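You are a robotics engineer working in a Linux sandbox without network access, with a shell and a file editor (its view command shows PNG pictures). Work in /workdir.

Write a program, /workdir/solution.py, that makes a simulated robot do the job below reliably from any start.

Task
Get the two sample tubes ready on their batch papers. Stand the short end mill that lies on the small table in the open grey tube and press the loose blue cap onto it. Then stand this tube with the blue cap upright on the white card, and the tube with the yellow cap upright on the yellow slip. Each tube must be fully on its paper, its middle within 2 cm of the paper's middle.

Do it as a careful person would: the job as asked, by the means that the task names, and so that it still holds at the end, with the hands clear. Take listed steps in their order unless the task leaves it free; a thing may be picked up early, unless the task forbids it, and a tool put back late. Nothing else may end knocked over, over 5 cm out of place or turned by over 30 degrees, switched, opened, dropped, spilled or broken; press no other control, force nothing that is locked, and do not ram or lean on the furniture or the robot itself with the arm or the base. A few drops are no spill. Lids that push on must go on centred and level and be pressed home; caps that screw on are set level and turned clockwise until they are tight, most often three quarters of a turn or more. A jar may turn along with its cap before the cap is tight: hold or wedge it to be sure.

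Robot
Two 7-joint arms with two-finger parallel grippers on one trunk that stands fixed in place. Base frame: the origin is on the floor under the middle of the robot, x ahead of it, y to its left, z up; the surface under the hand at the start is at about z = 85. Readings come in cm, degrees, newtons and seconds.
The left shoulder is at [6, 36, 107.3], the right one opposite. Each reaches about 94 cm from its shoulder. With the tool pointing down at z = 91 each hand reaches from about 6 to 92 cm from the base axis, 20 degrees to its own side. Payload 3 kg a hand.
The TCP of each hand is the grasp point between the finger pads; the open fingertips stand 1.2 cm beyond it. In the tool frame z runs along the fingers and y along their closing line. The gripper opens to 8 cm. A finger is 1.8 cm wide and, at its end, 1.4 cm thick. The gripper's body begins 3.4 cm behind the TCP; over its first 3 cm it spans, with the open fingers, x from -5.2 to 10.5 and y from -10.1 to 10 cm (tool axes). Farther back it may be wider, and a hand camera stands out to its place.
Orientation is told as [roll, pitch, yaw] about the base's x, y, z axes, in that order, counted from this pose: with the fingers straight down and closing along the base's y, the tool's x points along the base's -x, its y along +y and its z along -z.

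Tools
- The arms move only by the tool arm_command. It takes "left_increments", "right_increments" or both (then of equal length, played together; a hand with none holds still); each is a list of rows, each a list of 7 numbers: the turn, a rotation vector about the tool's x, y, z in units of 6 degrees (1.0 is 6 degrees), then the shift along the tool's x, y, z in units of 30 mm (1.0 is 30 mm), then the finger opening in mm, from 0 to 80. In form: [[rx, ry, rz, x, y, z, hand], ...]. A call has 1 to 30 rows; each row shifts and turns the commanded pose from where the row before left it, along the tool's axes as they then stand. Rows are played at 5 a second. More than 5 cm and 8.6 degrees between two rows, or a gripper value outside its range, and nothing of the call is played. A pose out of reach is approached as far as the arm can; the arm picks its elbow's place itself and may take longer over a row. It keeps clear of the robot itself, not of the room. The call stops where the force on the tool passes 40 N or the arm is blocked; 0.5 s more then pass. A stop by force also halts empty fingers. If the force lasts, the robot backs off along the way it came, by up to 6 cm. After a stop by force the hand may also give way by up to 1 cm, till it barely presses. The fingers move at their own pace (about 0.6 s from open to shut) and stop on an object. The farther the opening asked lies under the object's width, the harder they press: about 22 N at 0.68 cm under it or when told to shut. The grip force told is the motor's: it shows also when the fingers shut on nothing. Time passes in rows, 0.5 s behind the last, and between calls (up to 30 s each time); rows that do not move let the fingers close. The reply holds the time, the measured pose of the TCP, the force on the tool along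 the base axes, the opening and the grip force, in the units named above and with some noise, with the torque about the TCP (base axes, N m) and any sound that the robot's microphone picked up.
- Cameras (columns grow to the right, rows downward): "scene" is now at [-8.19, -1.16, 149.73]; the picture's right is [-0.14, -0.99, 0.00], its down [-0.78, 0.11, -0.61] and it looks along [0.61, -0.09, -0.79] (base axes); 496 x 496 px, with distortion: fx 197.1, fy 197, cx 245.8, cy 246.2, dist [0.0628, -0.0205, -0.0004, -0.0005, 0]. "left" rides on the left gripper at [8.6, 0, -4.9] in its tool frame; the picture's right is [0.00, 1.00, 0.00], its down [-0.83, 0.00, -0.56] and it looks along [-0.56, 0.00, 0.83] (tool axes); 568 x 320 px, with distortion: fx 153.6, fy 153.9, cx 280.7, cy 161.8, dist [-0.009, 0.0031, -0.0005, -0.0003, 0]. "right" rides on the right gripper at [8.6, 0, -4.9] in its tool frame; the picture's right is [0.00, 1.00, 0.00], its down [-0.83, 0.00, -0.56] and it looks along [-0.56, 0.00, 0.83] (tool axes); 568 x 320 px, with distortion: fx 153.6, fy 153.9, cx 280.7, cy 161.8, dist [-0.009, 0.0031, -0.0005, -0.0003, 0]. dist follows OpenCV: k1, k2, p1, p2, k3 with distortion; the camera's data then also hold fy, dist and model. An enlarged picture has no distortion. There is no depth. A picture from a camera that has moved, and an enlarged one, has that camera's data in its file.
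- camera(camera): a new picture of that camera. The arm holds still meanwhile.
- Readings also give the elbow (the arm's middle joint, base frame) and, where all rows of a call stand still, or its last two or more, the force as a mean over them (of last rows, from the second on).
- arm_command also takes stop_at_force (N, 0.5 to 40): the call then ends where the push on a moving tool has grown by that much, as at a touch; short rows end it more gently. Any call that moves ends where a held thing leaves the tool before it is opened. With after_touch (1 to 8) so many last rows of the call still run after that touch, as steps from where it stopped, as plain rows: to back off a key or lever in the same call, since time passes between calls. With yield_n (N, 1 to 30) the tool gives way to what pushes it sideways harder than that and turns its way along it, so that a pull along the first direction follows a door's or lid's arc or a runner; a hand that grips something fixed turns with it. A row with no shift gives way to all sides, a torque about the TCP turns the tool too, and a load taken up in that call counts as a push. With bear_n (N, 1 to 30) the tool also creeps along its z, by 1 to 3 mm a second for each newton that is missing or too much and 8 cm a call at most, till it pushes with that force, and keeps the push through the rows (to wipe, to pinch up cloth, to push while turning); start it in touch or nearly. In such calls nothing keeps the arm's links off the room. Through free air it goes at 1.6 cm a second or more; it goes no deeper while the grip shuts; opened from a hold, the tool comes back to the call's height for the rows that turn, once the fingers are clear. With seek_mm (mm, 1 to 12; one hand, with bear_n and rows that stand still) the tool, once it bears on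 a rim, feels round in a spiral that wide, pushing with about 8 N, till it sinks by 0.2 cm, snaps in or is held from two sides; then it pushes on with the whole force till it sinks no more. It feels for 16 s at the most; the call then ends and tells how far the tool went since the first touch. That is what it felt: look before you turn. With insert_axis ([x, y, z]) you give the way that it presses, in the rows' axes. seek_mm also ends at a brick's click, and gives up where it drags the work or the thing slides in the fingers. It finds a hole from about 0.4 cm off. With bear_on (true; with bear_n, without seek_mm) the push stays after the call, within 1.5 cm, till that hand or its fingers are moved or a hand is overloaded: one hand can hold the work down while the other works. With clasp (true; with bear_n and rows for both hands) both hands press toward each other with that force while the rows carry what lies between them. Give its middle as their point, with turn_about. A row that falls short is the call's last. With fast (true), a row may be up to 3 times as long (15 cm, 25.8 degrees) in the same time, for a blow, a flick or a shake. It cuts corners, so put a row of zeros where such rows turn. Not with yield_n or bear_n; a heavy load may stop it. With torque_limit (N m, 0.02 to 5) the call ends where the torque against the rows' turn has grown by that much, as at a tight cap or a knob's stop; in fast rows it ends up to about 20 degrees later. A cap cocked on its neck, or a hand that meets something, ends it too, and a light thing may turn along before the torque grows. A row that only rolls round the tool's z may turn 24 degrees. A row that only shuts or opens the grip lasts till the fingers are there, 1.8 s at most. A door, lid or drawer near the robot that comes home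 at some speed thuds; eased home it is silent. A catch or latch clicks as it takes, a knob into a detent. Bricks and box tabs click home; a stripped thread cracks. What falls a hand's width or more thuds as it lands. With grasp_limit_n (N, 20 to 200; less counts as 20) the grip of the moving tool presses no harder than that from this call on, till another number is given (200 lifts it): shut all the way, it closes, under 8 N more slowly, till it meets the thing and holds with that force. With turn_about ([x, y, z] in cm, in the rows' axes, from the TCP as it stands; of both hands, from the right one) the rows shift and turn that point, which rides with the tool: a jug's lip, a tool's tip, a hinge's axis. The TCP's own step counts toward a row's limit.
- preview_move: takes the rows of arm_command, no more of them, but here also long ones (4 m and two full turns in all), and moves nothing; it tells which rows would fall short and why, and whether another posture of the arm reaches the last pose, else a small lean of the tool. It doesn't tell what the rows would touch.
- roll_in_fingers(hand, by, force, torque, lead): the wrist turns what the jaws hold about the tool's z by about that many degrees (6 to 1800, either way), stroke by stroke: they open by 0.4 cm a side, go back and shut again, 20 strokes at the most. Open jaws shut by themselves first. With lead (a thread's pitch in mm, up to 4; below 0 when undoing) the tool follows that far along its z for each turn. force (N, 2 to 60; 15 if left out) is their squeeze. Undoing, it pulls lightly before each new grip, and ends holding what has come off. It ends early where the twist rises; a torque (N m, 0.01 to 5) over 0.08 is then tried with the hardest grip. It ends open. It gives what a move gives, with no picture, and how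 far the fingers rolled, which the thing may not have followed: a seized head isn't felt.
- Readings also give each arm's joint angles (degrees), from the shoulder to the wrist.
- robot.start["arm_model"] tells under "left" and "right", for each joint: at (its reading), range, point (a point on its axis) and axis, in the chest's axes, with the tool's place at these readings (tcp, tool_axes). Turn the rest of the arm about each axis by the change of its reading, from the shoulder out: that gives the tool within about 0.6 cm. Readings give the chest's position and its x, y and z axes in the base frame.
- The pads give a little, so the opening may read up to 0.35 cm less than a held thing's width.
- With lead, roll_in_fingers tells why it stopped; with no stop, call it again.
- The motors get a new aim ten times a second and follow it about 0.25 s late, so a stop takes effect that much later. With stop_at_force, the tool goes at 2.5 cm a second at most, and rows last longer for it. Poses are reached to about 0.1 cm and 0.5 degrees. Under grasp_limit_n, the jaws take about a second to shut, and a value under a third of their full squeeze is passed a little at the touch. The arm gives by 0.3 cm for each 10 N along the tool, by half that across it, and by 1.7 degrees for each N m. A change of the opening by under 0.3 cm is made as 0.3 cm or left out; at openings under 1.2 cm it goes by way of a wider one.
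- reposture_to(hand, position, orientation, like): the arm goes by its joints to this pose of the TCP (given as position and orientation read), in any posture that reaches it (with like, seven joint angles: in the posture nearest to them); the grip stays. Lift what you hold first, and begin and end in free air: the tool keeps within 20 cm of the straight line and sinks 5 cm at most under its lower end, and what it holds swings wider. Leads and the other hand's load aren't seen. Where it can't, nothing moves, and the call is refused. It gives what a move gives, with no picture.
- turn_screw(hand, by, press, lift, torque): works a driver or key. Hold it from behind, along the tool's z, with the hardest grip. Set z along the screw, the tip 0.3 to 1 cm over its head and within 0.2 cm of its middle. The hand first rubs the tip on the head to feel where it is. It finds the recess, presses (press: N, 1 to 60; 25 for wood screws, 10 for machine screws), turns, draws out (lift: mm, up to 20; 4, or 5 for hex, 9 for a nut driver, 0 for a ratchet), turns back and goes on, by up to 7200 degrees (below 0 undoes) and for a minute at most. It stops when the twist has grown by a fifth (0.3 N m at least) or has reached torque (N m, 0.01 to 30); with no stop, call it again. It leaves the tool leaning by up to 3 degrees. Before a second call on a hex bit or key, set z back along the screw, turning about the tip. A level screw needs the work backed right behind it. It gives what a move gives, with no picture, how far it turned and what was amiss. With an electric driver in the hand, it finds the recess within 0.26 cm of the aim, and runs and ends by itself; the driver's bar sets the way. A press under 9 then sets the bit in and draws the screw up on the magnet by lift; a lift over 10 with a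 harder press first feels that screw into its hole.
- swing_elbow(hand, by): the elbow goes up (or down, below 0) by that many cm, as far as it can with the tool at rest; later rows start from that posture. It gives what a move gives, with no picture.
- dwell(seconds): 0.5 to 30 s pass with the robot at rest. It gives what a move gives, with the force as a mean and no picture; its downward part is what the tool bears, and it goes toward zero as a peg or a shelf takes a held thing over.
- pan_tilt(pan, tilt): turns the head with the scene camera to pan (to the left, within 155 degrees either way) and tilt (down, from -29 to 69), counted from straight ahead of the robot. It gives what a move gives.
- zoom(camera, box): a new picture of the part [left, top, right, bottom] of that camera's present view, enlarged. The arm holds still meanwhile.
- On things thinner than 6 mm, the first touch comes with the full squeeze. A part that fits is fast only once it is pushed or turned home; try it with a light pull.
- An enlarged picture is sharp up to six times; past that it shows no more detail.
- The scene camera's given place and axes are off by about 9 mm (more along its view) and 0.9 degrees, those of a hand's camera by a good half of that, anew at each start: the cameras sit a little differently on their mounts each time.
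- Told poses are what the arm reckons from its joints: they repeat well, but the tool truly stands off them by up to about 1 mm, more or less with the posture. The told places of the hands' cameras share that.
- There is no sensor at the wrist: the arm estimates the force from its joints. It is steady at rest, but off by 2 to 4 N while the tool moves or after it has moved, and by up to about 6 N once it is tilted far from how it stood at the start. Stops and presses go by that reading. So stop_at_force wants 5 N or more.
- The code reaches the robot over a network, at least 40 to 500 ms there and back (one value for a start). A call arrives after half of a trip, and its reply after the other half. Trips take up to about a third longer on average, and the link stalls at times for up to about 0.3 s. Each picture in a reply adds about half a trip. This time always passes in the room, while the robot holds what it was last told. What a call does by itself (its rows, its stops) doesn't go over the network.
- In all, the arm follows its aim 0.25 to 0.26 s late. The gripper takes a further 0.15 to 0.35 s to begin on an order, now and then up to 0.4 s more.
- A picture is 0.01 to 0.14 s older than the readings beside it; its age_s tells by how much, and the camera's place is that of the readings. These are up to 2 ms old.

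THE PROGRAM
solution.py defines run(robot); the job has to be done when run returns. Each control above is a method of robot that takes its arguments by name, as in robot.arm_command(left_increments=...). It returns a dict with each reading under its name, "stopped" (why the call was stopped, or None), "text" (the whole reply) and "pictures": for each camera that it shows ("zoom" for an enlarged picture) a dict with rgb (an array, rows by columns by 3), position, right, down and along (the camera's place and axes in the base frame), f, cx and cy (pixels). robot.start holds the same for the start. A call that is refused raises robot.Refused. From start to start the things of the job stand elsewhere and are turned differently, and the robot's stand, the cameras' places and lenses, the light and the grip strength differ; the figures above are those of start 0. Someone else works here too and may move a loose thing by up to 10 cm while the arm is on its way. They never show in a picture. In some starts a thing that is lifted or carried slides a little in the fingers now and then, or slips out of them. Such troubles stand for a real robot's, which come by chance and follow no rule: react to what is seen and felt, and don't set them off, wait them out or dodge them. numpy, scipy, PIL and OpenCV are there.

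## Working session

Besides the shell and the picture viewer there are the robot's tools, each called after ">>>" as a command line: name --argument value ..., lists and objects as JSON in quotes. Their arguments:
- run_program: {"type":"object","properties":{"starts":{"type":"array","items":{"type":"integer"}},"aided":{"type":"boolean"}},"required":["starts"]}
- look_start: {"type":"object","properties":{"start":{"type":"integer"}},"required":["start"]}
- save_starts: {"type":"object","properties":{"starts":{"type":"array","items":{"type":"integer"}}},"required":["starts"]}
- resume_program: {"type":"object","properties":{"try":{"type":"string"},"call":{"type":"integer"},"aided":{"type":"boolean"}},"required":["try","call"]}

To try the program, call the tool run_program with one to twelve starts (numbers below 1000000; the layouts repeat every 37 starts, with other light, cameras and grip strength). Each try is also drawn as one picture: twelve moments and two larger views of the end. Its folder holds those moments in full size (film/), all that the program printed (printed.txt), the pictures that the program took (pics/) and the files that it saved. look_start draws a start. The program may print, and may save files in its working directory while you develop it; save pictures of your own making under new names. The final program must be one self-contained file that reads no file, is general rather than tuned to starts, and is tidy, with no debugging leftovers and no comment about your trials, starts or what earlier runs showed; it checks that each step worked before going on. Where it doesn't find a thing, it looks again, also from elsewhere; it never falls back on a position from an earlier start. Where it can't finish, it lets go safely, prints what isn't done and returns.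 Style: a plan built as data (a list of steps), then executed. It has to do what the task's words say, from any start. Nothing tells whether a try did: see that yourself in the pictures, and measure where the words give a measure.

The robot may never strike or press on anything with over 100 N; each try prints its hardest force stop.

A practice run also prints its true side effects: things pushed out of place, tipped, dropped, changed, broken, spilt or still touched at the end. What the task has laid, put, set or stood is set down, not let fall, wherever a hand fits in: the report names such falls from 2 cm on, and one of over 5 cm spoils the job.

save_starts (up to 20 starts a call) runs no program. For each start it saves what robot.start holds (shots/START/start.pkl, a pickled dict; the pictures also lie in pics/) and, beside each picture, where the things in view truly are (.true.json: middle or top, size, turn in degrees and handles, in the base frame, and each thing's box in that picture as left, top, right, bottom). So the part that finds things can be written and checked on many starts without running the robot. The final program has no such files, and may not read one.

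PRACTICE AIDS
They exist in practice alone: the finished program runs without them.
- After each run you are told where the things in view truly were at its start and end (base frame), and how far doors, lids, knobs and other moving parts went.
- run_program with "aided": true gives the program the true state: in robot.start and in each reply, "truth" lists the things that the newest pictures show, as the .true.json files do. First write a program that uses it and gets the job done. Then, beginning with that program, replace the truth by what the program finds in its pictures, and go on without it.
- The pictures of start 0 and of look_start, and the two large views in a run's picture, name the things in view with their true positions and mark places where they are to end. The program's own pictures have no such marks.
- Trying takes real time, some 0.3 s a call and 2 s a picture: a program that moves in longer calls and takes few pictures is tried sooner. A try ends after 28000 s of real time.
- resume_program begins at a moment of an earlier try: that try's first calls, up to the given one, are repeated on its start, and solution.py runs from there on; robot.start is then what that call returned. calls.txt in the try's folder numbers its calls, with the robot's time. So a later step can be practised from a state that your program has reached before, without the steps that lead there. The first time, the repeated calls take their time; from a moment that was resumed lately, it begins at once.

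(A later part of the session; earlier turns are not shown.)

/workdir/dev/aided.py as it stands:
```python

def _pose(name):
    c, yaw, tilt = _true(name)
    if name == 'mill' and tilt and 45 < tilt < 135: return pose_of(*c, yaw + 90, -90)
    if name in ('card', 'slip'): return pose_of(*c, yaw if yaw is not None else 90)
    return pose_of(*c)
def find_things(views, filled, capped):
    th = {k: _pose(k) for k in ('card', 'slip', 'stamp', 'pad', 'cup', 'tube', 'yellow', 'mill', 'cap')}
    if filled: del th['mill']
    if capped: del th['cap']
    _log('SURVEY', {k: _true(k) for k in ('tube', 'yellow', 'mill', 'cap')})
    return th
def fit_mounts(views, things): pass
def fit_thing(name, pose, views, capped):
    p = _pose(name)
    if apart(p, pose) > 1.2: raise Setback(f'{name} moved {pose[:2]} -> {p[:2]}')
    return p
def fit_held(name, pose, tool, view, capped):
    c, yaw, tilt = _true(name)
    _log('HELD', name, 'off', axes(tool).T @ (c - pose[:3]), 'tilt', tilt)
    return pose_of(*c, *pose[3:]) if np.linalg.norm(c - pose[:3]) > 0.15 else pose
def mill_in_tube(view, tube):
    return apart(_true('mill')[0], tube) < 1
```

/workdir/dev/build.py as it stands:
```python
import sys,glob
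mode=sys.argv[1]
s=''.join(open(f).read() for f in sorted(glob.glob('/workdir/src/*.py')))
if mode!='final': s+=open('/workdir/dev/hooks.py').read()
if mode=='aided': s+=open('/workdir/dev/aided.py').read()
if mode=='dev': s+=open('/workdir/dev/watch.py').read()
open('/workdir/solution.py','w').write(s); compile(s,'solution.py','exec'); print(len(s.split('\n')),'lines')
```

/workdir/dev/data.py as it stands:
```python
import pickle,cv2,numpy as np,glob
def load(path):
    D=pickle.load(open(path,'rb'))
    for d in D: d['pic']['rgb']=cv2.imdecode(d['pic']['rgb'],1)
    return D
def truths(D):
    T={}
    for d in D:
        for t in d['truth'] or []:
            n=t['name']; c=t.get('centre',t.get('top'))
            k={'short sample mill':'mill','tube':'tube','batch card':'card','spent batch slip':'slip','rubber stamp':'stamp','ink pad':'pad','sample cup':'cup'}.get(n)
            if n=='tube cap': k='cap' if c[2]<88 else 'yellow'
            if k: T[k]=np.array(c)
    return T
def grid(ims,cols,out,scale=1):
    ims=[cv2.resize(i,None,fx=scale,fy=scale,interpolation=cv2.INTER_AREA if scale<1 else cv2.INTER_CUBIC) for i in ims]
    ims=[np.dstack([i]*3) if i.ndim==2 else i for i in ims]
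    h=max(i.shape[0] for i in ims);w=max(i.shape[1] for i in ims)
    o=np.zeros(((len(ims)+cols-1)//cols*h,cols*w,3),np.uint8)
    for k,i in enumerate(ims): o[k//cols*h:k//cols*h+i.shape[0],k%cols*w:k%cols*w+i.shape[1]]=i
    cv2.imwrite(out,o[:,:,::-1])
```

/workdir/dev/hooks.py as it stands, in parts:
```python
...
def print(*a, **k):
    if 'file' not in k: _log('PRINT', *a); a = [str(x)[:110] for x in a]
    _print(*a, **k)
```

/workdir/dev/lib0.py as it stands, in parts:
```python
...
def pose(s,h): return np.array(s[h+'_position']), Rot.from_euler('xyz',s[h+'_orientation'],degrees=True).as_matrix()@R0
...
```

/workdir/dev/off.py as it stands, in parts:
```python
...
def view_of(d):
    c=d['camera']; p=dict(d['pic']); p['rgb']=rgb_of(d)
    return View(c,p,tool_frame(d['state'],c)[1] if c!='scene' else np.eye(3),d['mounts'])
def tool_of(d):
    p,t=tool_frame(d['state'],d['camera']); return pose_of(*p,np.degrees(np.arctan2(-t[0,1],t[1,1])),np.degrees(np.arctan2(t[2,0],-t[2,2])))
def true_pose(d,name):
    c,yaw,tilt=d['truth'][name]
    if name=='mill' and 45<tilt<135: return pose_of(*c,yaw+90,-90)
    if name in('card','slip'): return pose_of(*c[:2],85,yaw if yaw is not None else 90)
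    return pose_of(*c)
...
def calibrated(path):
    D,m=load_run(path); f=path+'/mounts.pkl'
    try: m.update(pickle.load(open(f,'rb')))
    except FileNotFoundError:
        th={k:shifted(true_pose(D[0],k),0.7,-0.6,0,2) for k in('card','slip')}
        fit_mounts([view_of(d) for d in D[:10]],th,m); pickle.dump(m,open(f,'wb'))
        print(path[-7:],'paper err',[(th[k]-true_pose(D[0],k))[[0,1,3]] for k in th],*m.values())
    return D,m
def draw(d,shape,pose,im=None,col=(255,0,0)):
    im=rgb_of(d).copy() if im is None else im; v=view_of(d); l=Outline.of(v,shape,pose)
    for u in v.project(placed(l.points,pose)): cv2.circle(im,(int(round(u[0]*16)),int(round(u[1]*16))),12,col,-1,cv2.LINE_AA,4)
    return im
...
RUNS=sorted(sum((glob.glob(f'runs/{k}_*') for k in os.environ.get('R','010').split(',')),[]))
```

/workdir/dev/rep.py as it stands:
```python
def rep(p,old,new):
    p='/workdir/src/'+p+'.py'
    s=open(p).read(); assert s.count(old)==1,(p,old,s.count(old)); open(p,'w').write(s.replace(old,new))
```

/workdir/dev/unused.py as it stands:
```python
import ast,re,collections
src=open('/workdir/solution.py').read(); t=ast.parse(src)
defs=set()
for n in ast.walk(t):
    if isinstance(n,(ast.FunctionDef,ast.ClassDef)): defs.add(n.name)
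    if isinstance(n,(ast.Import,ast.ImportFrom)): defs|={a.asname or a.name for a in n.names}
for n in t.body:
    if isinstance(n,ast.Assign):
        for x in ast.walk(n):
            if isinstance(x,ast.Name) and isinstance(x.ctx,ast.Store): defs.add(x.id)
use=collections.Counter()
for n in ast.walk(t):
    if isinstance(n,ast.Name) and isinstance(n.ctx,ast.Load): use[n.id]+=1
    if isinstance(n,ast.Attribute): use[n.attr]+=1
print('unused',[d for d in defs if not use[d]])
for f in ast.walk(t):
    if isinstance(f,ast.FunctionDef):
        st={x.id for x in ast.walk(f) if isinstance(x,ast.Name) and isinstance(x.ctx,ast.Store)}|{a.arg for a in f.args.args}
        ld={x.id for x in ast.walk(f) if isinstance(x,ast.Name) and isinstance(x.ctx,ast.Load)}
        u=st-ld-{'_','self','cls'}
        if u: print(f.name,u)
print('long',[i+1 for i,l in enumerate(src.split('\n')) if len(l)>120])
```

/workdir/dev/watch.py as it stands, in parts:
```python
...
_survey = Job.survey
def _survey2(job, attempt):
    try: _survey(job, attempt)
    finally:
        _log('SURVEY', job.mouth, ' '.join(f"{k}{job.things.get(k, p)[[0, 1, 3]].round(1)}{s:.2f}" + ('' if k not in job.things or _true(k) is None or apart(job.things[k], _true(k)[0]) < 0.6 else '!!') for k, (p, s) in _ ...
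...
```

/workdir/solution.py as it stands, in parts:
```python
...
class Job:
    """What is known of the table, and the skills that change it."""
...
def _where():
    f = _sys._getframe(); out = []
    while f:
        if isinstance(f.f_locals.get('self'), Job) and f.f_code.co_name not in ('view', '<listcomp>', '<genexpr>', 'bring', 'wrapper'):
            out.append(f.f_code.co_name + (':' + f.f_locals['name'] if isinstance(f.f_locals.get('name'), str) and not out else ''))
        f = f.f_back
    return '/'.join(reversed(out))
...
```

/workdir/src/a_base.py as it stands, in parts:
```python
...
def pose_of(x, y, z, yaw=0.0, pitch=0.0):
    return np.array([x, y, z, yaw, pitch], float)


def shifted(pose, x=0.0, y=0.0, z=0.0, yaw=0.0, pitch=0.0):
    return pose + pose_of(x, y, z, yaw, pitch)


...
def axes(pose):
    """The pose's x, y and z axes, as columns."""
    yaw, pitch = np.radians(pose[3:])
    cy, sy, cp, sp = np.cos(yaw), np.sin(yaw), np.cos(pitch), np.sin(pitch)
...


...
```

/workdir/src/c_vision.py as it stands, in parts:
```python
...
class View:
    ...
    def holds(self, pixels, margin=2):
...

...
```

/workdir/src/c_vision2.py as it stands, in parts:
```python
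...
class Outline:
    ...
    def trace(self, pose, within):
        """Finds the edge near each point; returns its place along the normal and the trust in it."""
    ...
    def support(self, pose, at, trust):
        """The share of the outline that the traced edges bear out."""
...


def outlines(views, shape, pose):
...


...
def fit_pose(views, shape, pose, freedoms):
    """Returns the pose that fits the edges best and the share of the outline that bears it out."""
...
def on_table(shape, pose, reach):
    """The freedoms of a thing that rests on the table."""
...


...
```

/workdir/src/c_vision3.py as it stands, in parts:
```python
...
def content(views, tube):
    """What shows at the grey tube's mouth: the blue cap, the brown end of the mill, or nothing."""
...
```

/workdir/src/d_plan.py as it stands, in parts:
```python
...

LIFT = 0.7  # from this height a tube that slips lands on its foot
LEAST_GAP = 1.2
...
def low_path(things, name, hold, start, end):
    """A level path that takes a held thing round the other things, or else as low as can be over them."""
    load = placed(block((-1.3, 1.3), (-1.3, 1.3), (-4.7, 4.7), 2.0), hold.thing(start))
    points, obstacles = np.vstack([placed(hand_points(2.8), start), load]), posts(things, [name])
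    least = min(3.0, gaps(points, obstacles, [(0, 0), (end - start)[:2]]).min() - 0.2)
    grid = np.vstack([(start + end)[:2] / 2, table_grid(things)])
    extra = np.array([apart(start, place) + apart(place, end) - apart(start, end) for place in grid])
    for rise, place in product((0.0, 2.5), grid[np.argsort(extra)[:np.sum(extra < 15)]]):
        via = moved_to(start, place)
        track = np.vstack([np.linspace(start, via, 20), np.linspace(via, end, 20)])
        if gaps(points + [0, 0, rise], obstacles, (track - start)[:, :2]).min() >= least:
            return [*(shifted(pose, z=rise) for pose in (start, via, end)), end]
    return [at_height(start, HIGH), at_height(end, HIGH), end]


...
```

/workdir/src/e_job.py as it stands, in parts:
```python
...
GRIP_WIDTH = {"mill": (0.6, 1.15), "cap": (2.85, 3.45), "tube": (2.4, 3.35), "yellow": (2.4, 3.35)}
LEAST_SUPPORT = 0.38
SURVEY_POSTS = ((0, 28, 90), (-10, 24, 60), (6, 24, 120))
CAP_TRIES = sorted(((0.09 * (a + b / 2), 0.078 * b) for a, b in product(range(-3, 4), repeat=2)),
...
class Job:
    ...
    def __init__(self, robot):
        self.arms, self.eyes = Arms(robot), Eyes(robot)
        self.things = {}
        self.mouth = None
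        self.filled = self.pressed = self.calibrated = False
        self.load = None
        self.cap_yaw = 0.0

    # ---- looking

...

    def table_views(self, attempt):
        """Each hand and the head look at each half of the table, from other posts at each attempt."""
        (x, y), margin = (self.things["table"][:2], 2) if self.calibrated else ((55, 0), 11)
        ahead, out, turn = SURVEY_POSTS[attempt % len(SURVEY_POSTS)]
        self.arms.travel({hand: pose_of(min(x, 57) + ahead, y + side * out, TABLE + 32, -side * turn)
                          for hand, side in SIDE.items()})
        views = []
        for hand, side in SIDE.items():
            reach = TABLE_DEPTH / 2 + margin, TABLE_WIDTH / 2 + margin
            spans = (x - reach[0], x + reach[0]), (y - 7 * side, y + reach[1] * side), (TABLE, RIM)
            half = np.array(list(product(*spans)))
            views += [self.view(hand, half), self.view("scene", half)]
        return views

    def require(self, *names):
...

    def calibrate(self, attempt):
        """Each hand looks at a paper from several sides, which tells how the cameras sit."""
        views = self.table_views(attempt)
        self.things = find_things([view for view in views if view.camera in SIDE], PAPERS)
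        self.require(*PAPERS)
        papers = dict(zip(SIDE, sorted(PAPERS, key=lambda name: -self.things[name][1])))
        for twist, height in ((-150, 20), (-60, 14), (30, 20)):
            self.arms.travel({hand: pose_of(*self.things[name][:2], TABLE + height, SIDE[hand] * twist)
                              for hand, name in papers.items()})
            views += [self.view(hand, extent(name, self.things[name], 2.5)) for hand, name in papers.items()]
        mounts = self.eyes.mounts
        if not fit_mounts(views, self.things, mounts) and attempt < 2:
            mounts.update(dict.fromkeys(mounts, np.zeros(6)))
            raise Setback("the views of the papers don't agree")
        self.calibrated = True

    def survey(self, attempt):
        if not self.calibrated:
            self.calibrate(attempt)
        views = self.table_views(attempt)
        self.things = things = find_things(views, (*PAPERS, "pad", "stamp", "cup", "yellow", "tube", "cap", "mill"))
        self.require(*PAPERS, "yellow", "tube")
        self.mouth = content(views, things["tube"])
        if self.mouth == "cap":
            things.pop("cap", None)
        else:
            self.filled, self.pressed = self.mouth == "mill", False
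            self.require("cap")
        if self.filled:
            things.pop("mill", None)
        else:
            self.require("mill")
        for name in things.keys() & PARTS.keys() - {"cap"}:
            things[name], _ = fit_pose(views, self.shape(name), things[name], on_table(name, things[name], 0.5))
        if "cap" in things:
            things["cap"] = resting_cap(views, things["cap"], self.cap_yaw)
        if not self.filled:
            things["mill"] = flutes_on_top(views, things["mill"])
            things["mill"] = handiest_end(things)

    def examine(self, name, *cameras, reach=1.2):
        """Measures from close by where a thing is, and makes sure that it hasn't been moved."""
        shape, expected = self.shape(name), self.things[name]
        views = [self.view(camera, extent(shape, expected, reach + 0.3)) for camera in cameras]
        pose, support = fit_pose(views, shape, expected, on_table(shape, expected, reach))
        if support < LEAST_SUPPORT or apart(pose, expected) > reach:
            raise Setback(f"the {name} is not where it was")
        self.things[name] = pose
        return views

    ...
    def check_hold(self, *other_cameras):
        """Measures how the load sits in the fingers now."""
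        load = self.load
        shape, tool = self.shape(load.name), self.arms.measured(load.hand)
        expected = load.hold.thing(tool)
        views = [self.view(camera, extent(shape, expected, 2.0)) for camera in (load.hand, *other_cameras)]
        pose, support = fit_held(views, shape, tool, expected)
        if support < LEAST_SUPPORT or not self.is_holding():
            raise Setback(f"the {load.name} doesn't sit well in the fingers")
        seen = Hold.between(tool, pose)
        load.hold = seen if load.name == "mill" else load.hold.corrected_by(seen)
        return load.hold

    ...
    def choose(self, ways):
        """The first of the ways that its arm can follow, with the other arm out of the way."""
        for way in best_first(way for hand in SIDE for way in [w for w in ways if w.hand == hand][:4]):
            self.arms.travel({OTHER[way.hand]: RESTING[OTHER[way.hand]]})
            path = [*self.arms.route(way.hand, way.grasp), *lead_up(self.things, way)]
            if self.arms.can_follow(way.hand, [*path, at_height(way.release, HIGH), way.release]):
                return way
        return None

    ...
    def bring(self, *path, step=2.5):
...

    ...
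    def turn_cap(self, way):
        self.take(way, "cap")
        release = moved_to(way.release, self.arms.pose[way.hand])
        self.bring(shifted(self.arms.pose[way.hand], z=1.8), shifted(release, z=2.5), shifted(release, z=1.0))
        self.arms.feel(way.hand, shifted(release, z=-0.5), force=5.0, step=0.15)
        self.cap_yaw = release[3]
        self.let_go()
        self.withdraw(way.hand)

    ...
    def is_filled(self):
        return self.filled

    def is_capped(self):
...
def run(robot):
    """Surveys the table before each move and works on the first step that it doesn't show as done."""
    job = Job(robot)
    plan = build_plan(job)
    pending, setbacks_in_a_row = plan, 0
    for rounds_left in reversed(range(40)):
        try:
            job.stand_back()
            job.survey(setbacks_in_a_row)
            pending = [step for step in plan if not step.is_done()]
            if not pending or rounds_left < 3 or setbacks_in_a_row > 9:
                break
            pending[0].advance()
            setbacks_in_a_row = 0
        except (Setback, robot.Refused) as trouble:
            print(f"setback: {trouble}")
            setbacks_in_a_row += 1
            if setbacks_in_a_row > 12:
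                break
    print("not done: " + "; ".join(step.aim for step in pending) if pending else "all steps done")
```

```bash
cd /workdir && python3 - <<'EOF'
import glob,re,collections
import numpy as np
D=collections.defaultdict(list)
for r in sorted(glob.glob('runs/01[678]_*')):
    prev=''
    for l in open(r+'/log.txt'):
        m=re.search(r'FIT (\S+) sup ([\d.]+)',l)
        if m:
            D[(prev,m[1])].append((float(m[2]),r[5:]))
        else:
            m=re.match(r'\[.*?\]\s+(\S+) [lr] \[\s*\S+\s+\S+\s+([\d.]+)',l)
            if m: prev=re.sub(r':\w+','',m[1]).replace('close_tube/put_cap_on','cap')+('@low' if float(m[2])<96 else '@high')
for k,v in sorted(D.items()):
    v.sort(); print(k,len(v),'med',np.median([a for a,_ in v]),v[:3])
EOF
```

```text
('cap/examine_from_two_sides@high', 'examine:tube') 60 med 0.825 [(0.51, '016_start18'), (0.52, '018_start92'), (0.61, '017_start82')]
('cap/examine_from_two_sides@high', 'hold:cap') 30 med 0.86 [(0.78, '018_start89'), (0.79, '017_start78'), (0.8, '016_start5')]
('cap/take/examine_from_two_sides@high', 'examine:cap') 60 med 1.0 [(0.76, '017_start85'), (0.94, '017_start74'), (0.96, '017_start81')]
('deliver/carry/let_go@low', 'examine:tube') 32 med 0.85 [(0.58, '017_start85'), (0.61, '018_start89'), (0.66, '017_start84')]
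('deliver/carry/let_go@low', 'examine:yellow') 30 med 0.725 [(0.57, '018_start89'), (0.58, '017_start78'), (0.59, '017_start79')]
('deliver/carry/take@high', 'examine:tube') 32 med 0.93 [(0.76, '017_start74'), (0.82, '016_start37'), (0.88, '017_start76')]
('deliver/carry/take@high', 'examine:yellow') 30 med 0.96 [(0.77, '016_start3'), (0.79, '017_start74'), (0.81, '017_start83')]
('deliver/carry/take@low', 'examine:tube') 32 med 0.935 [(0.64, '017_start85'), (0.69, '017_start76'), (0.71, '016_start37')]
('deliver/carry/take@low', 'examine:yellow') 30 med 0.905 [(0.62, '017_start78'), (0.75, '017_start74'), (0.78, '017_start77')]
('deliver/carry/take@low', 'hold:capped') 32 med 0.97 [(0.75, '016_start16'), (0.76, '018_start89'), (0.88, '016_start6')]
('deliver/carry/take@low', 'hold:yellow') 30 med 0.88 [(0.76, '016_start16'), (0.77, '018_start90'), (0.78, '017_start78')]
('deliver/carry@low', 'examine:card') 30 med 0.88 [(0.84, '017_start78'), (0.86, '016_start11'), (0.86, '016_start37')]
('deliver/carry@low', 'examine:slip') 30 med 0.88 [(0.74, '018_start92'), (0.86, '016_start11'), (0.86, '016_start16')]
('deliver/carry@low', 'hold:capped') 32 med 0.875 [(0.79, '016_start11'), (0.8, '017_start85'), (0.82, '018_start89')]
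('deliver/carry@low', 'hold:yellow') 30 med 0.8 [(0.67, '016_start16'), (0.69, '018_start87'), (0.69, '018_start89')]
('fill/carry/let_go@low', 'examine:tube') 25 med 0.81 [(0.46, '017_start77'), (0.55, '018_start75'), (0.72, '017_start74')]
('fill/carry/let_go@low', 'examine:yellow') 3 med 0.94 [(0.8, '018_start87'), (0.94, '017_start76'), (0.98, '018_start91')]
('fill/carry/take@high', 'examine:tube') 27 med 0.83 [(0.62, '016_start11'), (0.62, '018_start90'), (0.65, '016_start16')]
('fill/carry/take@high', 'examine:yellow') 3 med 0.93 [(0.92, '017_start76'), (0.93, '018_start87'), (0.95, '018_start91')]
('fill/carry/take@low', 'examine:tube') 27 med 0.81 [(0.59, '016_start16'), (0.59, '016_start16'), (0.64, '018_start90')]
('fill/carry/take@low', 'examine:yellow') 3 med 0.92 [(0.81, '018_start87'), (0.92, '018_start91'), (0.98, '017_start76')]
('fill/carry/take@low', 'hold:tube') 27 med 0.88 [(0.69, '016_start16'), (0.74, '018_start89'), (0.76, '017_start82')]
('fill/carry/take@low', 'hold:yellow') 3 med 0.87 [(0.85, '017_start76'), (0.87, '018_start87'), (0.89, '018_start91')]
('fill/carry@high', 'hold:tube') 1 med 0.64 [(0.64, '016_start16')]
('fill/carry@low', 'hold:tube') 25 med 0.89 [(0.47, '017_start77'), (0.76, '016_start7'), (0.79, '017_start76')]
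('fill/carry@low', 'hold:yellow') 3 med 0.91 [(0.9, '018_start91'), (0.91, '018_start87'), (0.92, '017_start76')]
('fill/lower_mill@high', 'examine:tube') 30 med 0.62 [(0.42, '017_start74'), (0.48, '018_start91'), (0.49, '016_start18')]
('fill/take@high', 'examine:mill') 38 med 0.695 [(0.56, '018_start86'), (0.57, '016_start18'), (0.57, '016_start6')]
('fill@high', 'hold:mill') 31 med 0.76 [(0.54, '016_start6'), (0.6, '017_start80'), (0.64, '018_start87')]
```

```bash
cd /workdir && cat dev/off.py; sed -n 1,40p dev/t18.py
```

```text
import sys,glob,pickle,time; sys.path.insert(0,'dev')
from data import grid as montage
exec(''.join(open(f).read() for f in sorted(glob.glob('src/*.py'))))
np.set_printoptions(precision=2,suppress=True,linewidth=200)
def load_run(path):
    D=pickle.load(open(path+'/data.pkl','rb')); mounts={c:np.zeros(6) for c in('scene','left','right')}
    for d in D: d['mounts']=mounts
    return D,mounts
def rgb_of(d): return cv2.imdecode(d['pic']['rgb'],1)
def view_of(d):
    c=d['camera']; p=dict(d['pic']); p['rgb']=rgb_of(d)
    return View(c,p,tool_frame(d['state'],c)[1] if c!='scene' else np.eye(3),d['mounts'])
def tool_of(d):
    p,t=tool_frame(d['state'],d['camera']); return pose_of(*p,np.degrees(np.arctan2(-t[0,1],t[1,1])),np.degrees(np.arctan2(t[2,0],-t[2,2])))
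def true_pose(d,name):
    c,yaw,tilt=d['truth'][name]
    if name=='mill' and 45<tilt<135: return pose_of(*c,yaw+90,-90)
    if name in('card','slip'): return pose_of(*c[:2],85,yaw if yaw is not None else 90)
    return pose_of(*c)
def is_capped(d): return apart(d['truth']['cap'][0],d['truth']['tube'][0])<0.5 and d['name'].startswith(('deliver','survey'))
def calibrated(path):
    D,m=load_run(path); f=path+'/mounts.pkl'
    try: m.update(pickle.load(open(f,'rb')))
    except FileNotFoundError:
        th={k:shifted(true_pose(D[0],k),0.7,-0.6,0,2) for k in('card','slip')}
        fit_mounts([view_of(d) for d in D[:10]],th,m); pickle.dump(m,open(f,'wb'))
        print(path[-7:],'paper err',[(th[k]-true_pose(D[0],k))[[0,1,3]] for k in th],*m.values())
    return D,m
def draw(d,shape,pose,im=None,col=(255,0,0)):
    im=rgb_of(d).copy() if im is None else im; v=view_of(d); l=Outline.of(v,shape,pose)
    for u in v.project(placed(l.points,pose)): cv2.circle(im,(int(round(u[0]*16)),int(round(u[1]*16))),12,col,-1,cv2.LINE_AA,4)
    return im
import os
RUNS=sorted(sum((glob.glob(f'runs/{k}_*') for k in os.environ.get('R','010').split(',')),[]))
exec(open('dev/off.py').read())
from collections import defaultdict
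R=defaultdict(list); t0=time.time(); N=0
for r in RUNS[int(sys.argv[1])::2]:
    D,m=calibrated(r)
    for d in D:
        if not d['name'].endswith(('take/check_hold:tube','take/check_hold:yellow','take/check_hold:cap')): continue
        name=d['name'].split(':')[-1]; shape='capped' if name=='tube' and np.linalg.norm(d['truth']['cap'][0]-d['truth']['tube'][0])<4.8 else name
        tool=tool_of(d); v=view_of(d); N+=1
        nom=pose_of(*tool[:2],tool[2]-(TUBE_GRIP if name!='cap' else 0.57),tool[3],0)
        tp=true_pose(d,name); tp[3]=tool[3]; tp[4]=np.sign(tool[4])*d['truth'][name][2]
        fits=[fit_pose([v],shape,q,in_fingers(tool,q)) for q in (pivoted(nom,tool,a) for a in sorted({0,round(tool[4]/2),round(tool[4])},key=abs))]
        p,s=max(fits,key=lambda f:f[1]); e=np.r_[axes(tp).T@(p-tp)[:3],p[4]-tp[4]]
        R[shape+(' lean' if abs(tool[4])>9 else '')].append(np.r_[e,s])
        if abs(tp[4])>4 or abs(e[3])>4 or s<0.45: print(r[5:],d['n'],shape,round(tool[4]),'true',tp[4],'err',e,[(round(f[0][4]),round(float(f[1]),2)) for f in fits])
for k in sorted(R):
    a=np.array(R[k]); print(f'{k:12s}',len(a),'mean',a.mean(0)[:4],'sd',a.std(0)[:4],'supp',np.percentile(a[:,4],[0,50]))
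print((time.time()-t0)/N)
```

```bash
cd /workdir && cat > dev/t27.py <<'EOF'
exec(open('dev/off.py').read())
ims=[]
for r in RUNS:
    D,m=calibrated(r)
    ds=[d for d in D if d['name'].endswith('lower_mill/examine:tube')]
    for a,b in zip(ds[::2],ds[1::2]):
        tp=true_pose(a,'tube'); q=shifted(tp,0.3,-0.3); vs=[view_of(a),view_of(b)]
        p,s=fit_pose(vs,'tube',q,on_table('tube',q,1.2))
        per=[ (l.support(p,*l.trace(p,0.1))) for l in outlines(vs,'tube',p)]
        p1,s1=fit_pose(vs[:1],'tube',q,on_table('tube',q,1.2))
        tool=tool_of(a)
        print(r[5:],'sup %.2f'%s,np.round(per,2),'err',(axes(pose_of(0,0,0,tool[3])).T@(p-tp)[:3])[:2],'hand only',(axes(pose_of(0,0,0,tool[3])).T@(p1-tp)[:3])[:2],round(float(s1),2))
        if s<0.5: ims+=[cv2.resize(draw(d,'tube',p),(400,300)) for d in (a,b)]
if ims: cv2.imwrite('dev/m.png',np.vstack([np.hstack(ims[i:i+2]) for i in range(0,len(ims),2)][:3])[...,::-1])
EOF
R=016,017,018 python3 dev/t27.py
```

```text
016_start11 sup 0.68 [0.85 0.52] err [ 0.09 -0.19] hand only [ 0.11 -0.19] 0.87
016_start16 sup 0.75 [0.59 0.91] err [-0.06 -0.12] hand only [-0.17 -0.13] 0.79
016_start18 sup 0.49 [0.38 0.6 ] err [0.03 0.05] hand only [0.05 0.05] 0.39
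016_start3 sup 0.55 [0.3  0.82] err [-0.11 -0.08] hand only [ 0.06 -0.04] 0.46
016_start37 sup 0.53 [0.57 0.49] err [0.07 0.05] hand only [0.07 0.07] 0.51
016_start45 sup 0.59 [0.86 0.32] err [0.28 0.03] hand only [0.3  0.03] 0.86
016_start5 sup 0.72 [0.84 0.59] err [0.07 0.09] hand only [0.07 0.1 ] 0.86
016_start6 sup 0.61 [0.64 0.58] err [0.07 0.05] hand only [0.09 0.04] 0.64
016_start7 sup 0.71 [0.88 0.54] err [-0.09  0.08] hand only [-0.09  0.08] 0.88
016_start9 sup 0.67 [0.56 0.78] err [-0.07 -0.09] hand only [-0.06 -0.09] 0.53
017_start74 sup 0.42 [0.32 0.51] err [0.17 0.14] hand only [0.18 0.16] 0.33
017_start76 sup 0.61 [0.73 0.49] err [0.15 0.04] hand only [0.16 0.04] 0.71
017_start77 sup 0.58 [0.34 0.84] err [0.06 0.05] hand only [-0.01  0.06] 0.47
017_start78 sup 0.76 [0.81 0.72] err [0.07 0.15] hand only [0.06 0.15] 0.82
017_start79 sup 0.61 [0.83 0.41] err [-0.02 -0.1 ] hand only [ 0.   -0.09] 0.87
017_start80 sup 0.49 [0.13 0.85] err [0.09 0.1 ] hand only [-0.34 -0.01] 0.28
017_start81 sup 0.61 [0.62 0.61] err [ 0.12 -0.11] hand only [ 0.13 -0.11] 0.62
017_start82 sup 0.63 [0.67 0.53] err [ 0.02 -0.09] hand only [ 0.04 -0.09] 0.69
017_start83 sup 0.65 [0.45 0.85] err [-0.05  0.11] hand only [-0.16  0.15] 0.8
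017_start84 sup 0.68 [0.78 0.59] err [-0.01 -0.13] hand only [-0.01 -0.13] 0.8
017_start85 sup 0.62 [0.72 0.55] err [-0.08  0.  ] hand only [-0.07 -0.  ] 0.71
018_start75 sup 0.67 [0.84 0.51] err [-0.04  0.09] hand only [0.   0.09] 0.89
018_start86 sup 0.49 [0.24 0.74] err [-0.03 -0.07] hand only [ 0.12 -0.06] 0.49
018_start87 sup 0.74 [0.73 0.76] err [ 0.01 -0.05] hand only [ 0.   -0.05] 0.72
018_start88 sup 0.60 [0.73 0.46] err [0.08 0.15] hand only [0.08 0.16] 0.77
018_start89 sup 0.67 [0.74 0.59] err [-0.15  0.06] hand only [-0.15  0.06] 0.74
018_start90 sup 0.76 [0.65 0.88] err [ 0.03 -0.07] hand only [ 0.04 -0.07] 0.64
018_start91 sup 0.50 [0.44 0.57] err [-0.1  -0.09] hand only [ 0.08 -0.03] 0.75
018_start92 sup 0.63 [0.58 0.68] err [-0.08  0.14] hand only [-0.06  0.14] 0.62
018_start93 sup 0.59 [0.52 0.67] err [-0.02  0.15] hand only [0.01 0.16] 0.52
```

View /workdir/dev/m.png

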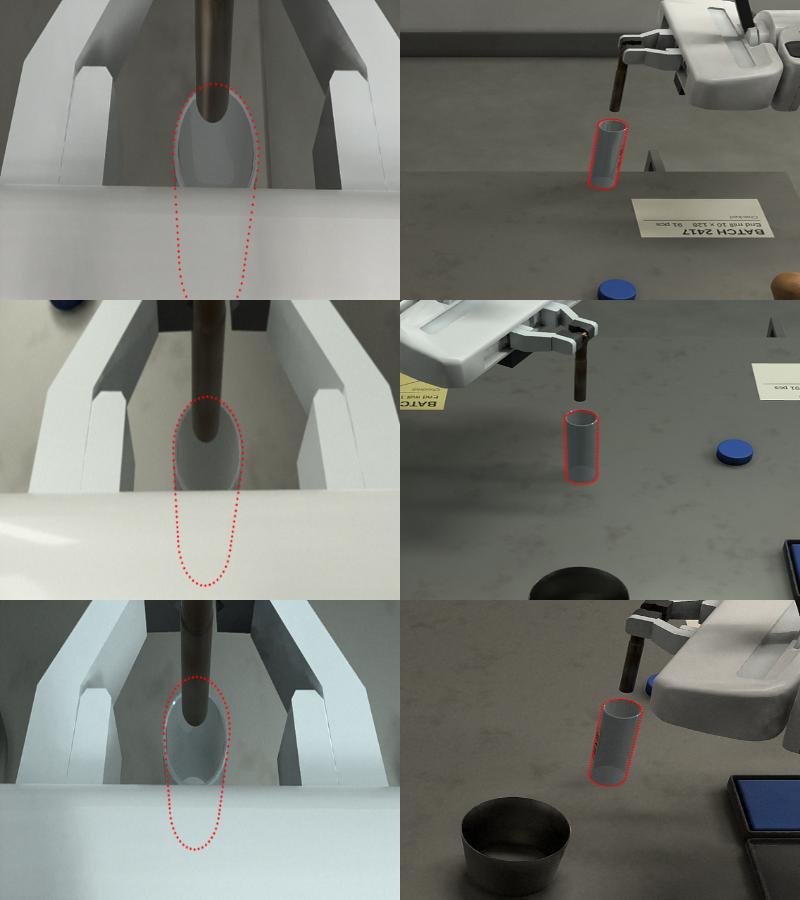

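```bash
cd /workdir && grep -B16 "PRINT setback" runs/017_start77/log.txt | dev/sq 190; grep -E "SURVEY|PRINT" runs/018_start87/log.txt | sed 's/table.*yellow/yellow/' | dev/sq 170
```

```text
[44 44.5] FIT examine:tube sup 0.99 moved [0.01 0.13 0. 0. 0.] err [-0.09 0.2 0.] tilt 0
[45 45.6] fill/carry/take:tube l [62.09 15.49 98.95] [-0. -0. -60.] F [-0.2, -0.3, 0.3] w 5.0 0.0 e32 
[46 48.8] fill/carry/take:tube l [62.18 15.6 93.32] [-0. -0. -60.] F [0.0, -1.7, 0.6] w 5.0 0.0 e31 
[47 48.8] FIT examine:tube sup 0.90 moved [-0.02 0.08 0. 0. 0.] err [-0.11 0.28 0.] tilt 0
[48 50.4] fill/carry/take:tube l [62.11 15.64 92.38] [0. 0. -60.] F [-0.9, -0.6, 0.7] w 5.0 0.0 e31 
[49 52.3] fill/carry/take:tube l [62.11 15.64 92.39] [0. 0. -60.] F [-1.0, -0.7, 0.6] w 2.75 26.3 e31 
[50 53.9] fill/carry/take:tube l [62.07 15.52 94.89] [0. 0. -60.] F [0.3, -1.2, -0.7] w 2.75 25.9 e32 tube[62.2 15.2 92.2]t0
[51 53.9] FIT hold:tube sup 0.90 moved [0.06 -0. -0.08 0. -1.19] err [-0.05 0.29 -0.04] tilt 0 seen -1
[52 57.3] fill/carry:tube l [59.95 -0.05 95.03] [0. 1. -60.] F [1.2, 0.5, 1.2] w 2.7 26.1 e26 tube[59.8 1.3 89.9]t11
[53 57.3] FIT hold:tube sup 0.47 moved [0.22 -0.12 0.78 0. -0.61] err [0.41 -1.45 3.17] tilt 11 seen -0
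[54 59.1] fill/carry:tube l [60.21 0.18 93.82] [1. 1. -60.] F [5.7, 2.5, 20.2] w 2.79 26.3 e26 tube[59.9 1.4 89.8]t9
[55 60.4] fill/carry:tube l [60.16 0.03 93.86] [1. 1. -60.] F [-0.6, -0.7, 4.4] w 2.7 26.0 e26 ["row 3: touch] tube[59.7 1.2 89.8]t8
[56 62.0] fill/carry/let_go l [60.14 0.03 93.86] [1. 1. -60.] F [-0.7, -0.8, 0.6] w 3.2 0.1 e26 tube[59.6 1.9 89.7]t0
[57 63.2] fill/carry/let_go l [60.19 0.1 93.41] [0. 1. -60.] F [-0.2, -0.9, 1.6] w 3.2 0.0 e26 
[58 64.6] fill/carry/let_go l [60.18 0.1 93.42] [0. 1. -60.] F [-0.2, -0.8, 1.6] w 5.0 0.1 e26 
[59 64.6] FIT examine:tube sup 0.46 moved [0.26 1.35 0. 0. 0.] err [0.66 -0.45 0.] tilt 0
[59 64.6] PRINT setback: the tube is not where it was
[37 34.1] SURVEY None yellow[55.6 0.6 0.]0.60 tube[36.7 -19.1 0.]0.55 cap[54.1 -23.9 0.]0.92 mill[56.5 -2.6 179.6]0.66
[70 76.3] SURVEY None yellow[45.1 15.1 0.]0.56 tube[36.7 -19.1 0.]0.55 cap[54.1 -23.9 0.]0.91 mill[56.5 -2.6 179.5]0.64
[110 122.5] SURVEY None yellow[45.1 15.1 0.]0.57 tube[48.3 -11.8 0.]0.59 cap[54.1 -23.9 0.]0.91 mill[56.5 -2.6 179.5]0.71
[134 160.8] PRINT setback: row 4: the held thing left the tool; the commanded pose is now the measured one
[145 173.0] SURVEY None yellow[45.1 15.1 0.]0.58 tube[48.2 -11.8 0.]0.60 cap[54.1 -23.9 0.]0.86 mill[51.6 -5.7 177.3]0.59
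[181 219.7] SURVEY None yellow[45.1 15.1 0.]0.57 tube[63. -11.8 0.]0.60 cap[54.1 -23.9 0.]0.91 mill[51.6 -5.7 -2.7]0.77
[221 277.2] SURVEY mill yellow[45.1 15.1 0.]0.57 tube[63. -11.9 0.]0.54 cap[54.1 -23.9 0.]0.92 mill[47.8 -33.2 160.]0.23
[269 339.8] SURVEY cap yellow[45.1 15.1 0.]0.56 tube[63.1 -11.8 0.]0.61 cap[74. -14. 0.]0.17 mill[47.8 -33.2 160.]0.23
[305 386.7] SURVEY cap yellow[45.1 15.1 0.]0.57 tube[68.1 -34. 0.]0.55 cap[72.5 -31. 0.]0.23 mill[47.8 -33.2 160.]0.23
[340 432.6] SURVEY cap yellow[66.1 10.2 0.]0.46 tube[68.1 -34. 0.]0.56 cap[72.5 -30.8 0.]0.23 mill[47.8 -33.2 160.]0.22
[340 432.6] PRINT all steps done
```

```bash
cd /workdir && python3 - <<'EOF'
import sys; sys.path.insert(0,'dev')
from rep import rep
rep('d_plan','LIFT = 0.7  #','LIFT = 1.3  #')
rep('d_plan','product((0.0, 2.5), grid','product((0.0, 2.0), grid')
rep('e_job','''        self.bring(shifted(self.arms.pose[way.hand], z=1.8), shifted(release, z=2.5), shifted(release, z=1.0))
''','''        self.bring(shifted(self.arms.pose[way.hand], z=1.2), shifted(release, z=2.5), shifted(release, z=1.0))
''')
rep('e_job','''LEAST_SUPPORT = 0.38
''','')
rep('e_job','''        self.filled = self.pressed = self.calibrated = False
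        self.load = None
        self.cap_yaw = 0.0
''','''        self.pressed = self.calibrated = False
        self.load = None
        self.cap_yaw = 0.0
        self.setbacks = 0  # since the last move that worked; they vary where the hands look from and how they grip
''')
rep('e_job','''    def table_views(self, attempt):
        """Each hand and the head look at each half of the table, from other posts at each attempt."""''',
'''    def least_support(self):
        """How much of a thing's outline must show; less where that was doubted before, as it may be half hidden."""
        return max(0.38 - 0.03 * self.setbacks, 0.24)

    def table_views(self):
        """Each hand and the head look at each half of the table."""''')
rep('e_job','SURVEY_POSTS[attempt % len','SURVEY_POSTS[self.setbacks % len')
rep('e_job','def calibrate(self, attempt):','def calibrate(self):')
rep('e_job','''sit."""
        views = self.table_views(attempt)''','''sit."""
        views = self.table_views()''')
rep('e_job','and attempt < 2:','and self.setbacks < 2:')
rep('e_job','''    def survey(self, attempt):
        if not self.calibrated:
            self.calibrate(attempt)
        views = self.table_views(attempt)
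''','''    def survey(self):
        """Finds all that is on the table, and what the grey tube holds."""
        if not self.calibrated:
            self.calibrate()
        views = self.table_views()
''')
rep('e_job','''        self.mouth = content(views, things["tube"])
        if self.mouth == "cap":
            things.pop("cap", None)
        else:
            self.filled, self.pressed = self.mouth == "mill", False
            self.require("cap")
        if self.filled:
            things.pop("mill", None)
        else:
            self.require("mill")
''','''        mouth = content(views, things["tube"])
        loose = {None: ("mill", "cap"), "mill": ("cap",), "cap": ()}[mouth]
        self.require(*loose)
        self.mouth, self.pressed = mouth, self.pressed and mouth == "cap"
        for name in {"mill", "cap"}.difference(loose):
            things.pop(name, None)
''')
rep('e_job','''        if not self.filled:
            things["mill"] = flutes''','''        if "mill" in things:
            things["mill"] = flutes''')
rep('e_job','if support < LEAST_SUPPORT or apart','if support < self.least_support() or apart')
rep('e_job','if support < LEAST_SUPPORT or not','if support < self.least_support() or not')
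rep('e_job','''        """The first of the ways that its arm can follow, with the other arm out of the way."""
        for way in best_first(way for hand in SIDE for way in [w for w in ways if w.hand == hand][:4]):
''','''        """One of the best ways that its arm can follow, with the other arm out of the way."""
        ways = best_first(way for hand in SIDE for way in [w for w in ways if w.hand == hand][:4])
        first = self.setbacks // 2 % max(len(ways), 1)
        for way in ways[first:] + ways[:first]:
''')
rep('e_job','        return self.filled\n','        return self.mouth is not None\n')
rep('e_job','''    pending, setbacks_in_a_row = plan, 0
''','''    pending = plan
''')
rep('e_job','job.survey(setbacks_in_a_row)','job.survey()')
rep('e_job','or setbacks_in_a_row > 9:','or job.setbacks > 9:')
rep('e_job','''            setbacks_in_a_row = 0
        except (Setback, robot.Refused) as trouble:
            print(f"setback: {trouble}")
            setbacks_in_a_row += 1
            if setbacks_in_a_row > 12:''','''            job.setbacks = 0
        except (Setback, robot.Refused, ValueError, cv2.error) as trouble:
            print(f"setback: {trouble}")
            job.setbacks += 1
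            if job.setbacks > 12:''')
s=open('dev/watch.py').read().replace('def _survey2(job, attempt):','def _survey2(job):').replace('_survey(job, attempt)','_survey(job)'); open('dev/watch.py','w').write(s)
EOF
grep -n "attempt\|filled" src/*.py; tail -12 dev/hooks.py; python3 dev/build.py final; python3 dev/unused.py
```

```text
src/c_vision3.py:102:        return np.float32((0.7 * stack.mean(axis=0) + 0.3 * stack.min(axis=0)).filled(0))
src/e_job.py:363:    def is_filled(self):
src/e_job.py:384:        Step("stand the end mill in the grey tube", job.is_filled, job.fill),
def run(robot):
    _note_truth(robot.start)
    try:
        _run(_Spy(robot))
    except Exception:
        _log(_tb.format_exc()); _print(_tb.format_exc()[-300:])
    finally:
        _pickle.dump(_DATA, open('data.pkl', 'wb'))
_print = print
def print(*a, **k):
    if 'file' not in k: _log('PRINT', *a); a = [str(x)[:110] for x in a]
    _print(*a, **k)
1344 lines
unused ['__init__']
long []
```

```bash
cd /workdir && python3 dev/build.py dev && cat >> solution.py <<'EOF'
_press = Job.press
def _press2(job, hand, seat):
    if 'put_cap_on' in _where():
        if hand == 'left': return False
        _press(job, hand, seat); return False
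    return _press(job, hand, seat)
Job.press = _press2
EOF
grep -m1 "put_cap_on/press" runs/018_start9[0-3]/log.txt runs/018_start8[6-9]/log.txt | cut -c1-90
```

```text
1466 lines
runs/018_start90/log.txt:[142  179.4]    close_tube/put_cap_on/press r [ 63.1  -17.86  94.
runs/018_start91/log.txt:[185  223.1]    close_tube/put_cap_on/press r [ 50.9  -12.11  94.
runs/018_start92/log.txt:[179  248.7]    close_tube/put_cap_on/press r [ 75.28 -15.13  94.
runs/018_start93/log.txt:[118  162.0]    close_tube/put_cap_on/press r [ 68.89 -24.19  94.
runs/018_start86/log.txt:[161  214.4]    close_tube/put_cap_on/press r [69.   -6.06 94.82]
runs/018_start87/log.txt:[255  326.5]    close_tube/put_cap_on/press r [ 62.99 -11.95  94.
runs/018_start88/log.txt:[154  268.0]    close_tube/put_cap_on/press r [54.26  0.03 94.73]
runs/018_start89/log.txt:[156  217.9]    close_tube/put_cap_on/press r [ 62.93 -14.95  94.
```

>>> run_program --starts '[114,130]' --aided true

```text
start 114: the program ran to its end; ended at 373 s after 280 calls; force stops 0; side effects: none; picture: runs/019_start114/film.png
truly, at the start (base frame, cm): short sample mill middle [53.5, -7.0, 85.5], turned -90.0 degrees; tube top [62.2, 15.3, 85.4], turned -100.0 degrees; short tool tube middle [62.2, 15.3, 89.7], turned -100.0 degrees; batch card middle [42.0, 24.0, 85.0], turned -90.0 degrees; short tool tube middle [72.2, -17.8, 89.7], turned -88.0 degrees; spent batch slip middle [44.0, -20.0, 85.0], its own corners [[40.2, -13.7, 85.0], [40.2, -26.4, 85.0], [47.8, -26.4, 85.0], [47.8, -13.7, 85.0]], 100% lying open; tube cap middle [72.2, -17.8, 94.0], turned -88.0 degrees; emergency stop middle [45.3, 62.0, 113.0], slid to -0.0 (shut 0.0, open 0.8); rubber stamp middle [60.0, 27.0, 88.9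], turned -90.0 degrees; park key middle [47.7, 66.0, 105.0], slid to -0.0 (shut 0.0, open 0.4); sample cup middle [80.0, 0.0, 88.0], turned -90.0 degrees; clamp switch middle [47.4, 66.5, 95.0], turned to 0.0 degrees (shut 0.0, open 60.0); reference key middle [47.7, 72.5, 105.0], slid to -0.0 (shut 0.0, open 0.4); tube cap middle [56.0, 14.0, 85.7], turned -90.0 degrees; ink pad middle [77.0, 22.0, 85.8], turned -90.0 degrees; bottle cap middle [74.0, 68.0, 98.0], turned -90.0 degrees
truly, at the end (base frame, cm): short sample mill middle [42.0, 24.0, 89.9], turned 128.0 degrees; tube top [42.0, 23.9, 85.4], turned -100.0 degrees; short tool tube middle [42.0, 23.9, 89.7], turned -100.0 degrees; batch card middle [42.0, 24.0, 85.0], turned -90.0 degrees; short tool tube middle [44.1, -20.1, 89.7], turned -87.0 degrees; spent batch slip middle [44.0, -20.0, 85.0], its own corners [[40.2, -13.7, 85.0], [40.2, -26.4, 85.0], [47.8, -26.4, 85.0], [47.8, -13.7, 85.0]], 100% lying open; tube cap middle [44.1, -20.1, 94.0], turned -87.0 degrees; tube cap middle [42.0, 23.9, 94.1], turned -86.0 degrees; rubber stamp middle [60.0, 27.0, 88.9], turned -90.0 degrees; emergency stop middle [45.3, 62.0, 113.0], slid to -0.0 (shut 0.0, open 0.8); ink pad middle [77.0, 22.0, 85.8], turned -90.0 degrees; park key middle [47.7, 66.0, 105.0], slid to -0.0 (shut 0.0, open 0.4)
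truly, parts that move: emergency stop slides from 0 (shut) to 8 (open) mm: -0 at the start, -0 to -0 on the way, -0 at the end; park key slides from 0 (shut) to 4 (open) mm: -0 at the start, -0 to -0 on the way, -0 at the end; clamp switch turns from 0 (shut) to 60 (open) degrees: 0 at the start, 0 to 0 on the way, 0 at the end; reference key slides from 0 (shut) to 4 (open) mm: -0 at the start, -0 to -0 on the way, -0 at the end
setback: stopped in row 9 (right hand): the held thing left the tool; the commanded pose is now the measured o
all steps done

start 130: the program ran to its end; ended at 392 s after 243 calls; force stops 1, the hardest at 40 N; side effects: none; picture: runs/019_start130/film.png
truly, at the start (base frame, cm): short sample mill middle [61.5, -3.0, 85.5], turned 90.0 degrees; tube top [68.8, -24.3, 85.4], turned 126.0 degrees; short tool tube middle [68.8, -24.3, 89.7], turned 126.0 degrees; batch card middle [73.0, -34.0, 85.0], turned 90.0 degrees; short tool tube middle [44.4, -8.2, 89.7], turned -140.0 degrees; spent batch slip middle [71.0, 10.0, 85.0], its own corners [[74.8, 3.7, 85.0], [74.8, 16.3, 85.0], [67.2, 16.3, 85.0], [67.2, 3.6, 85.0]], 100% lying open; rubber stamp middle [55.0, -37.0, 88.9], turned 90.0 degrees; tube cap middle [59.0, -24.0, 85.7], turned 90.0 degrees; ink pad middle [38.0, -32.0, 85.8], turned 90.0 degrees; tube cap middle [44.4, -8.2, 94.0], turned -140.0 degrees; sample cup middle [35.0, -10.0, 88.0], turned 90.0 degrees
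truly, at the end (base frame, cm): short sample mill middle [73.0, -34.0, 89.9], turned -152.0 degrees; tube top [73.0, -34.0, 85.4], turned 126.0 degrees; short tool tube middle [73.0, -34.0, 89.7], turned 126.0 degrees; batch card middle [73.0, -34.0, 85.0], turned 90.0 degrees; short tool tube middle [70.9, 9.9, 89.7], turned -141.0 degrees; spent batch slip middle [71.0, 10.0, 85.0], its own corners [[74.8, 3.6, 85.0], [74.8, 16.3, 85.0], [67.2, 16.3, 85.0], [67.2, 3.6, 85.0]], 100% lying open; tube cap middle [70.9, 9.9, 94.0], turned -141.0 degrees; tube cap middle [73.0, -34.0, 94.1], turned 105.0 degrees; rubber stamp middle [55.0, -37.0, 88.9], turned 90.0 degrees; ink pad middle [38.0, -32.0, 85.8], turned 90.0 degrees
all steps done
```

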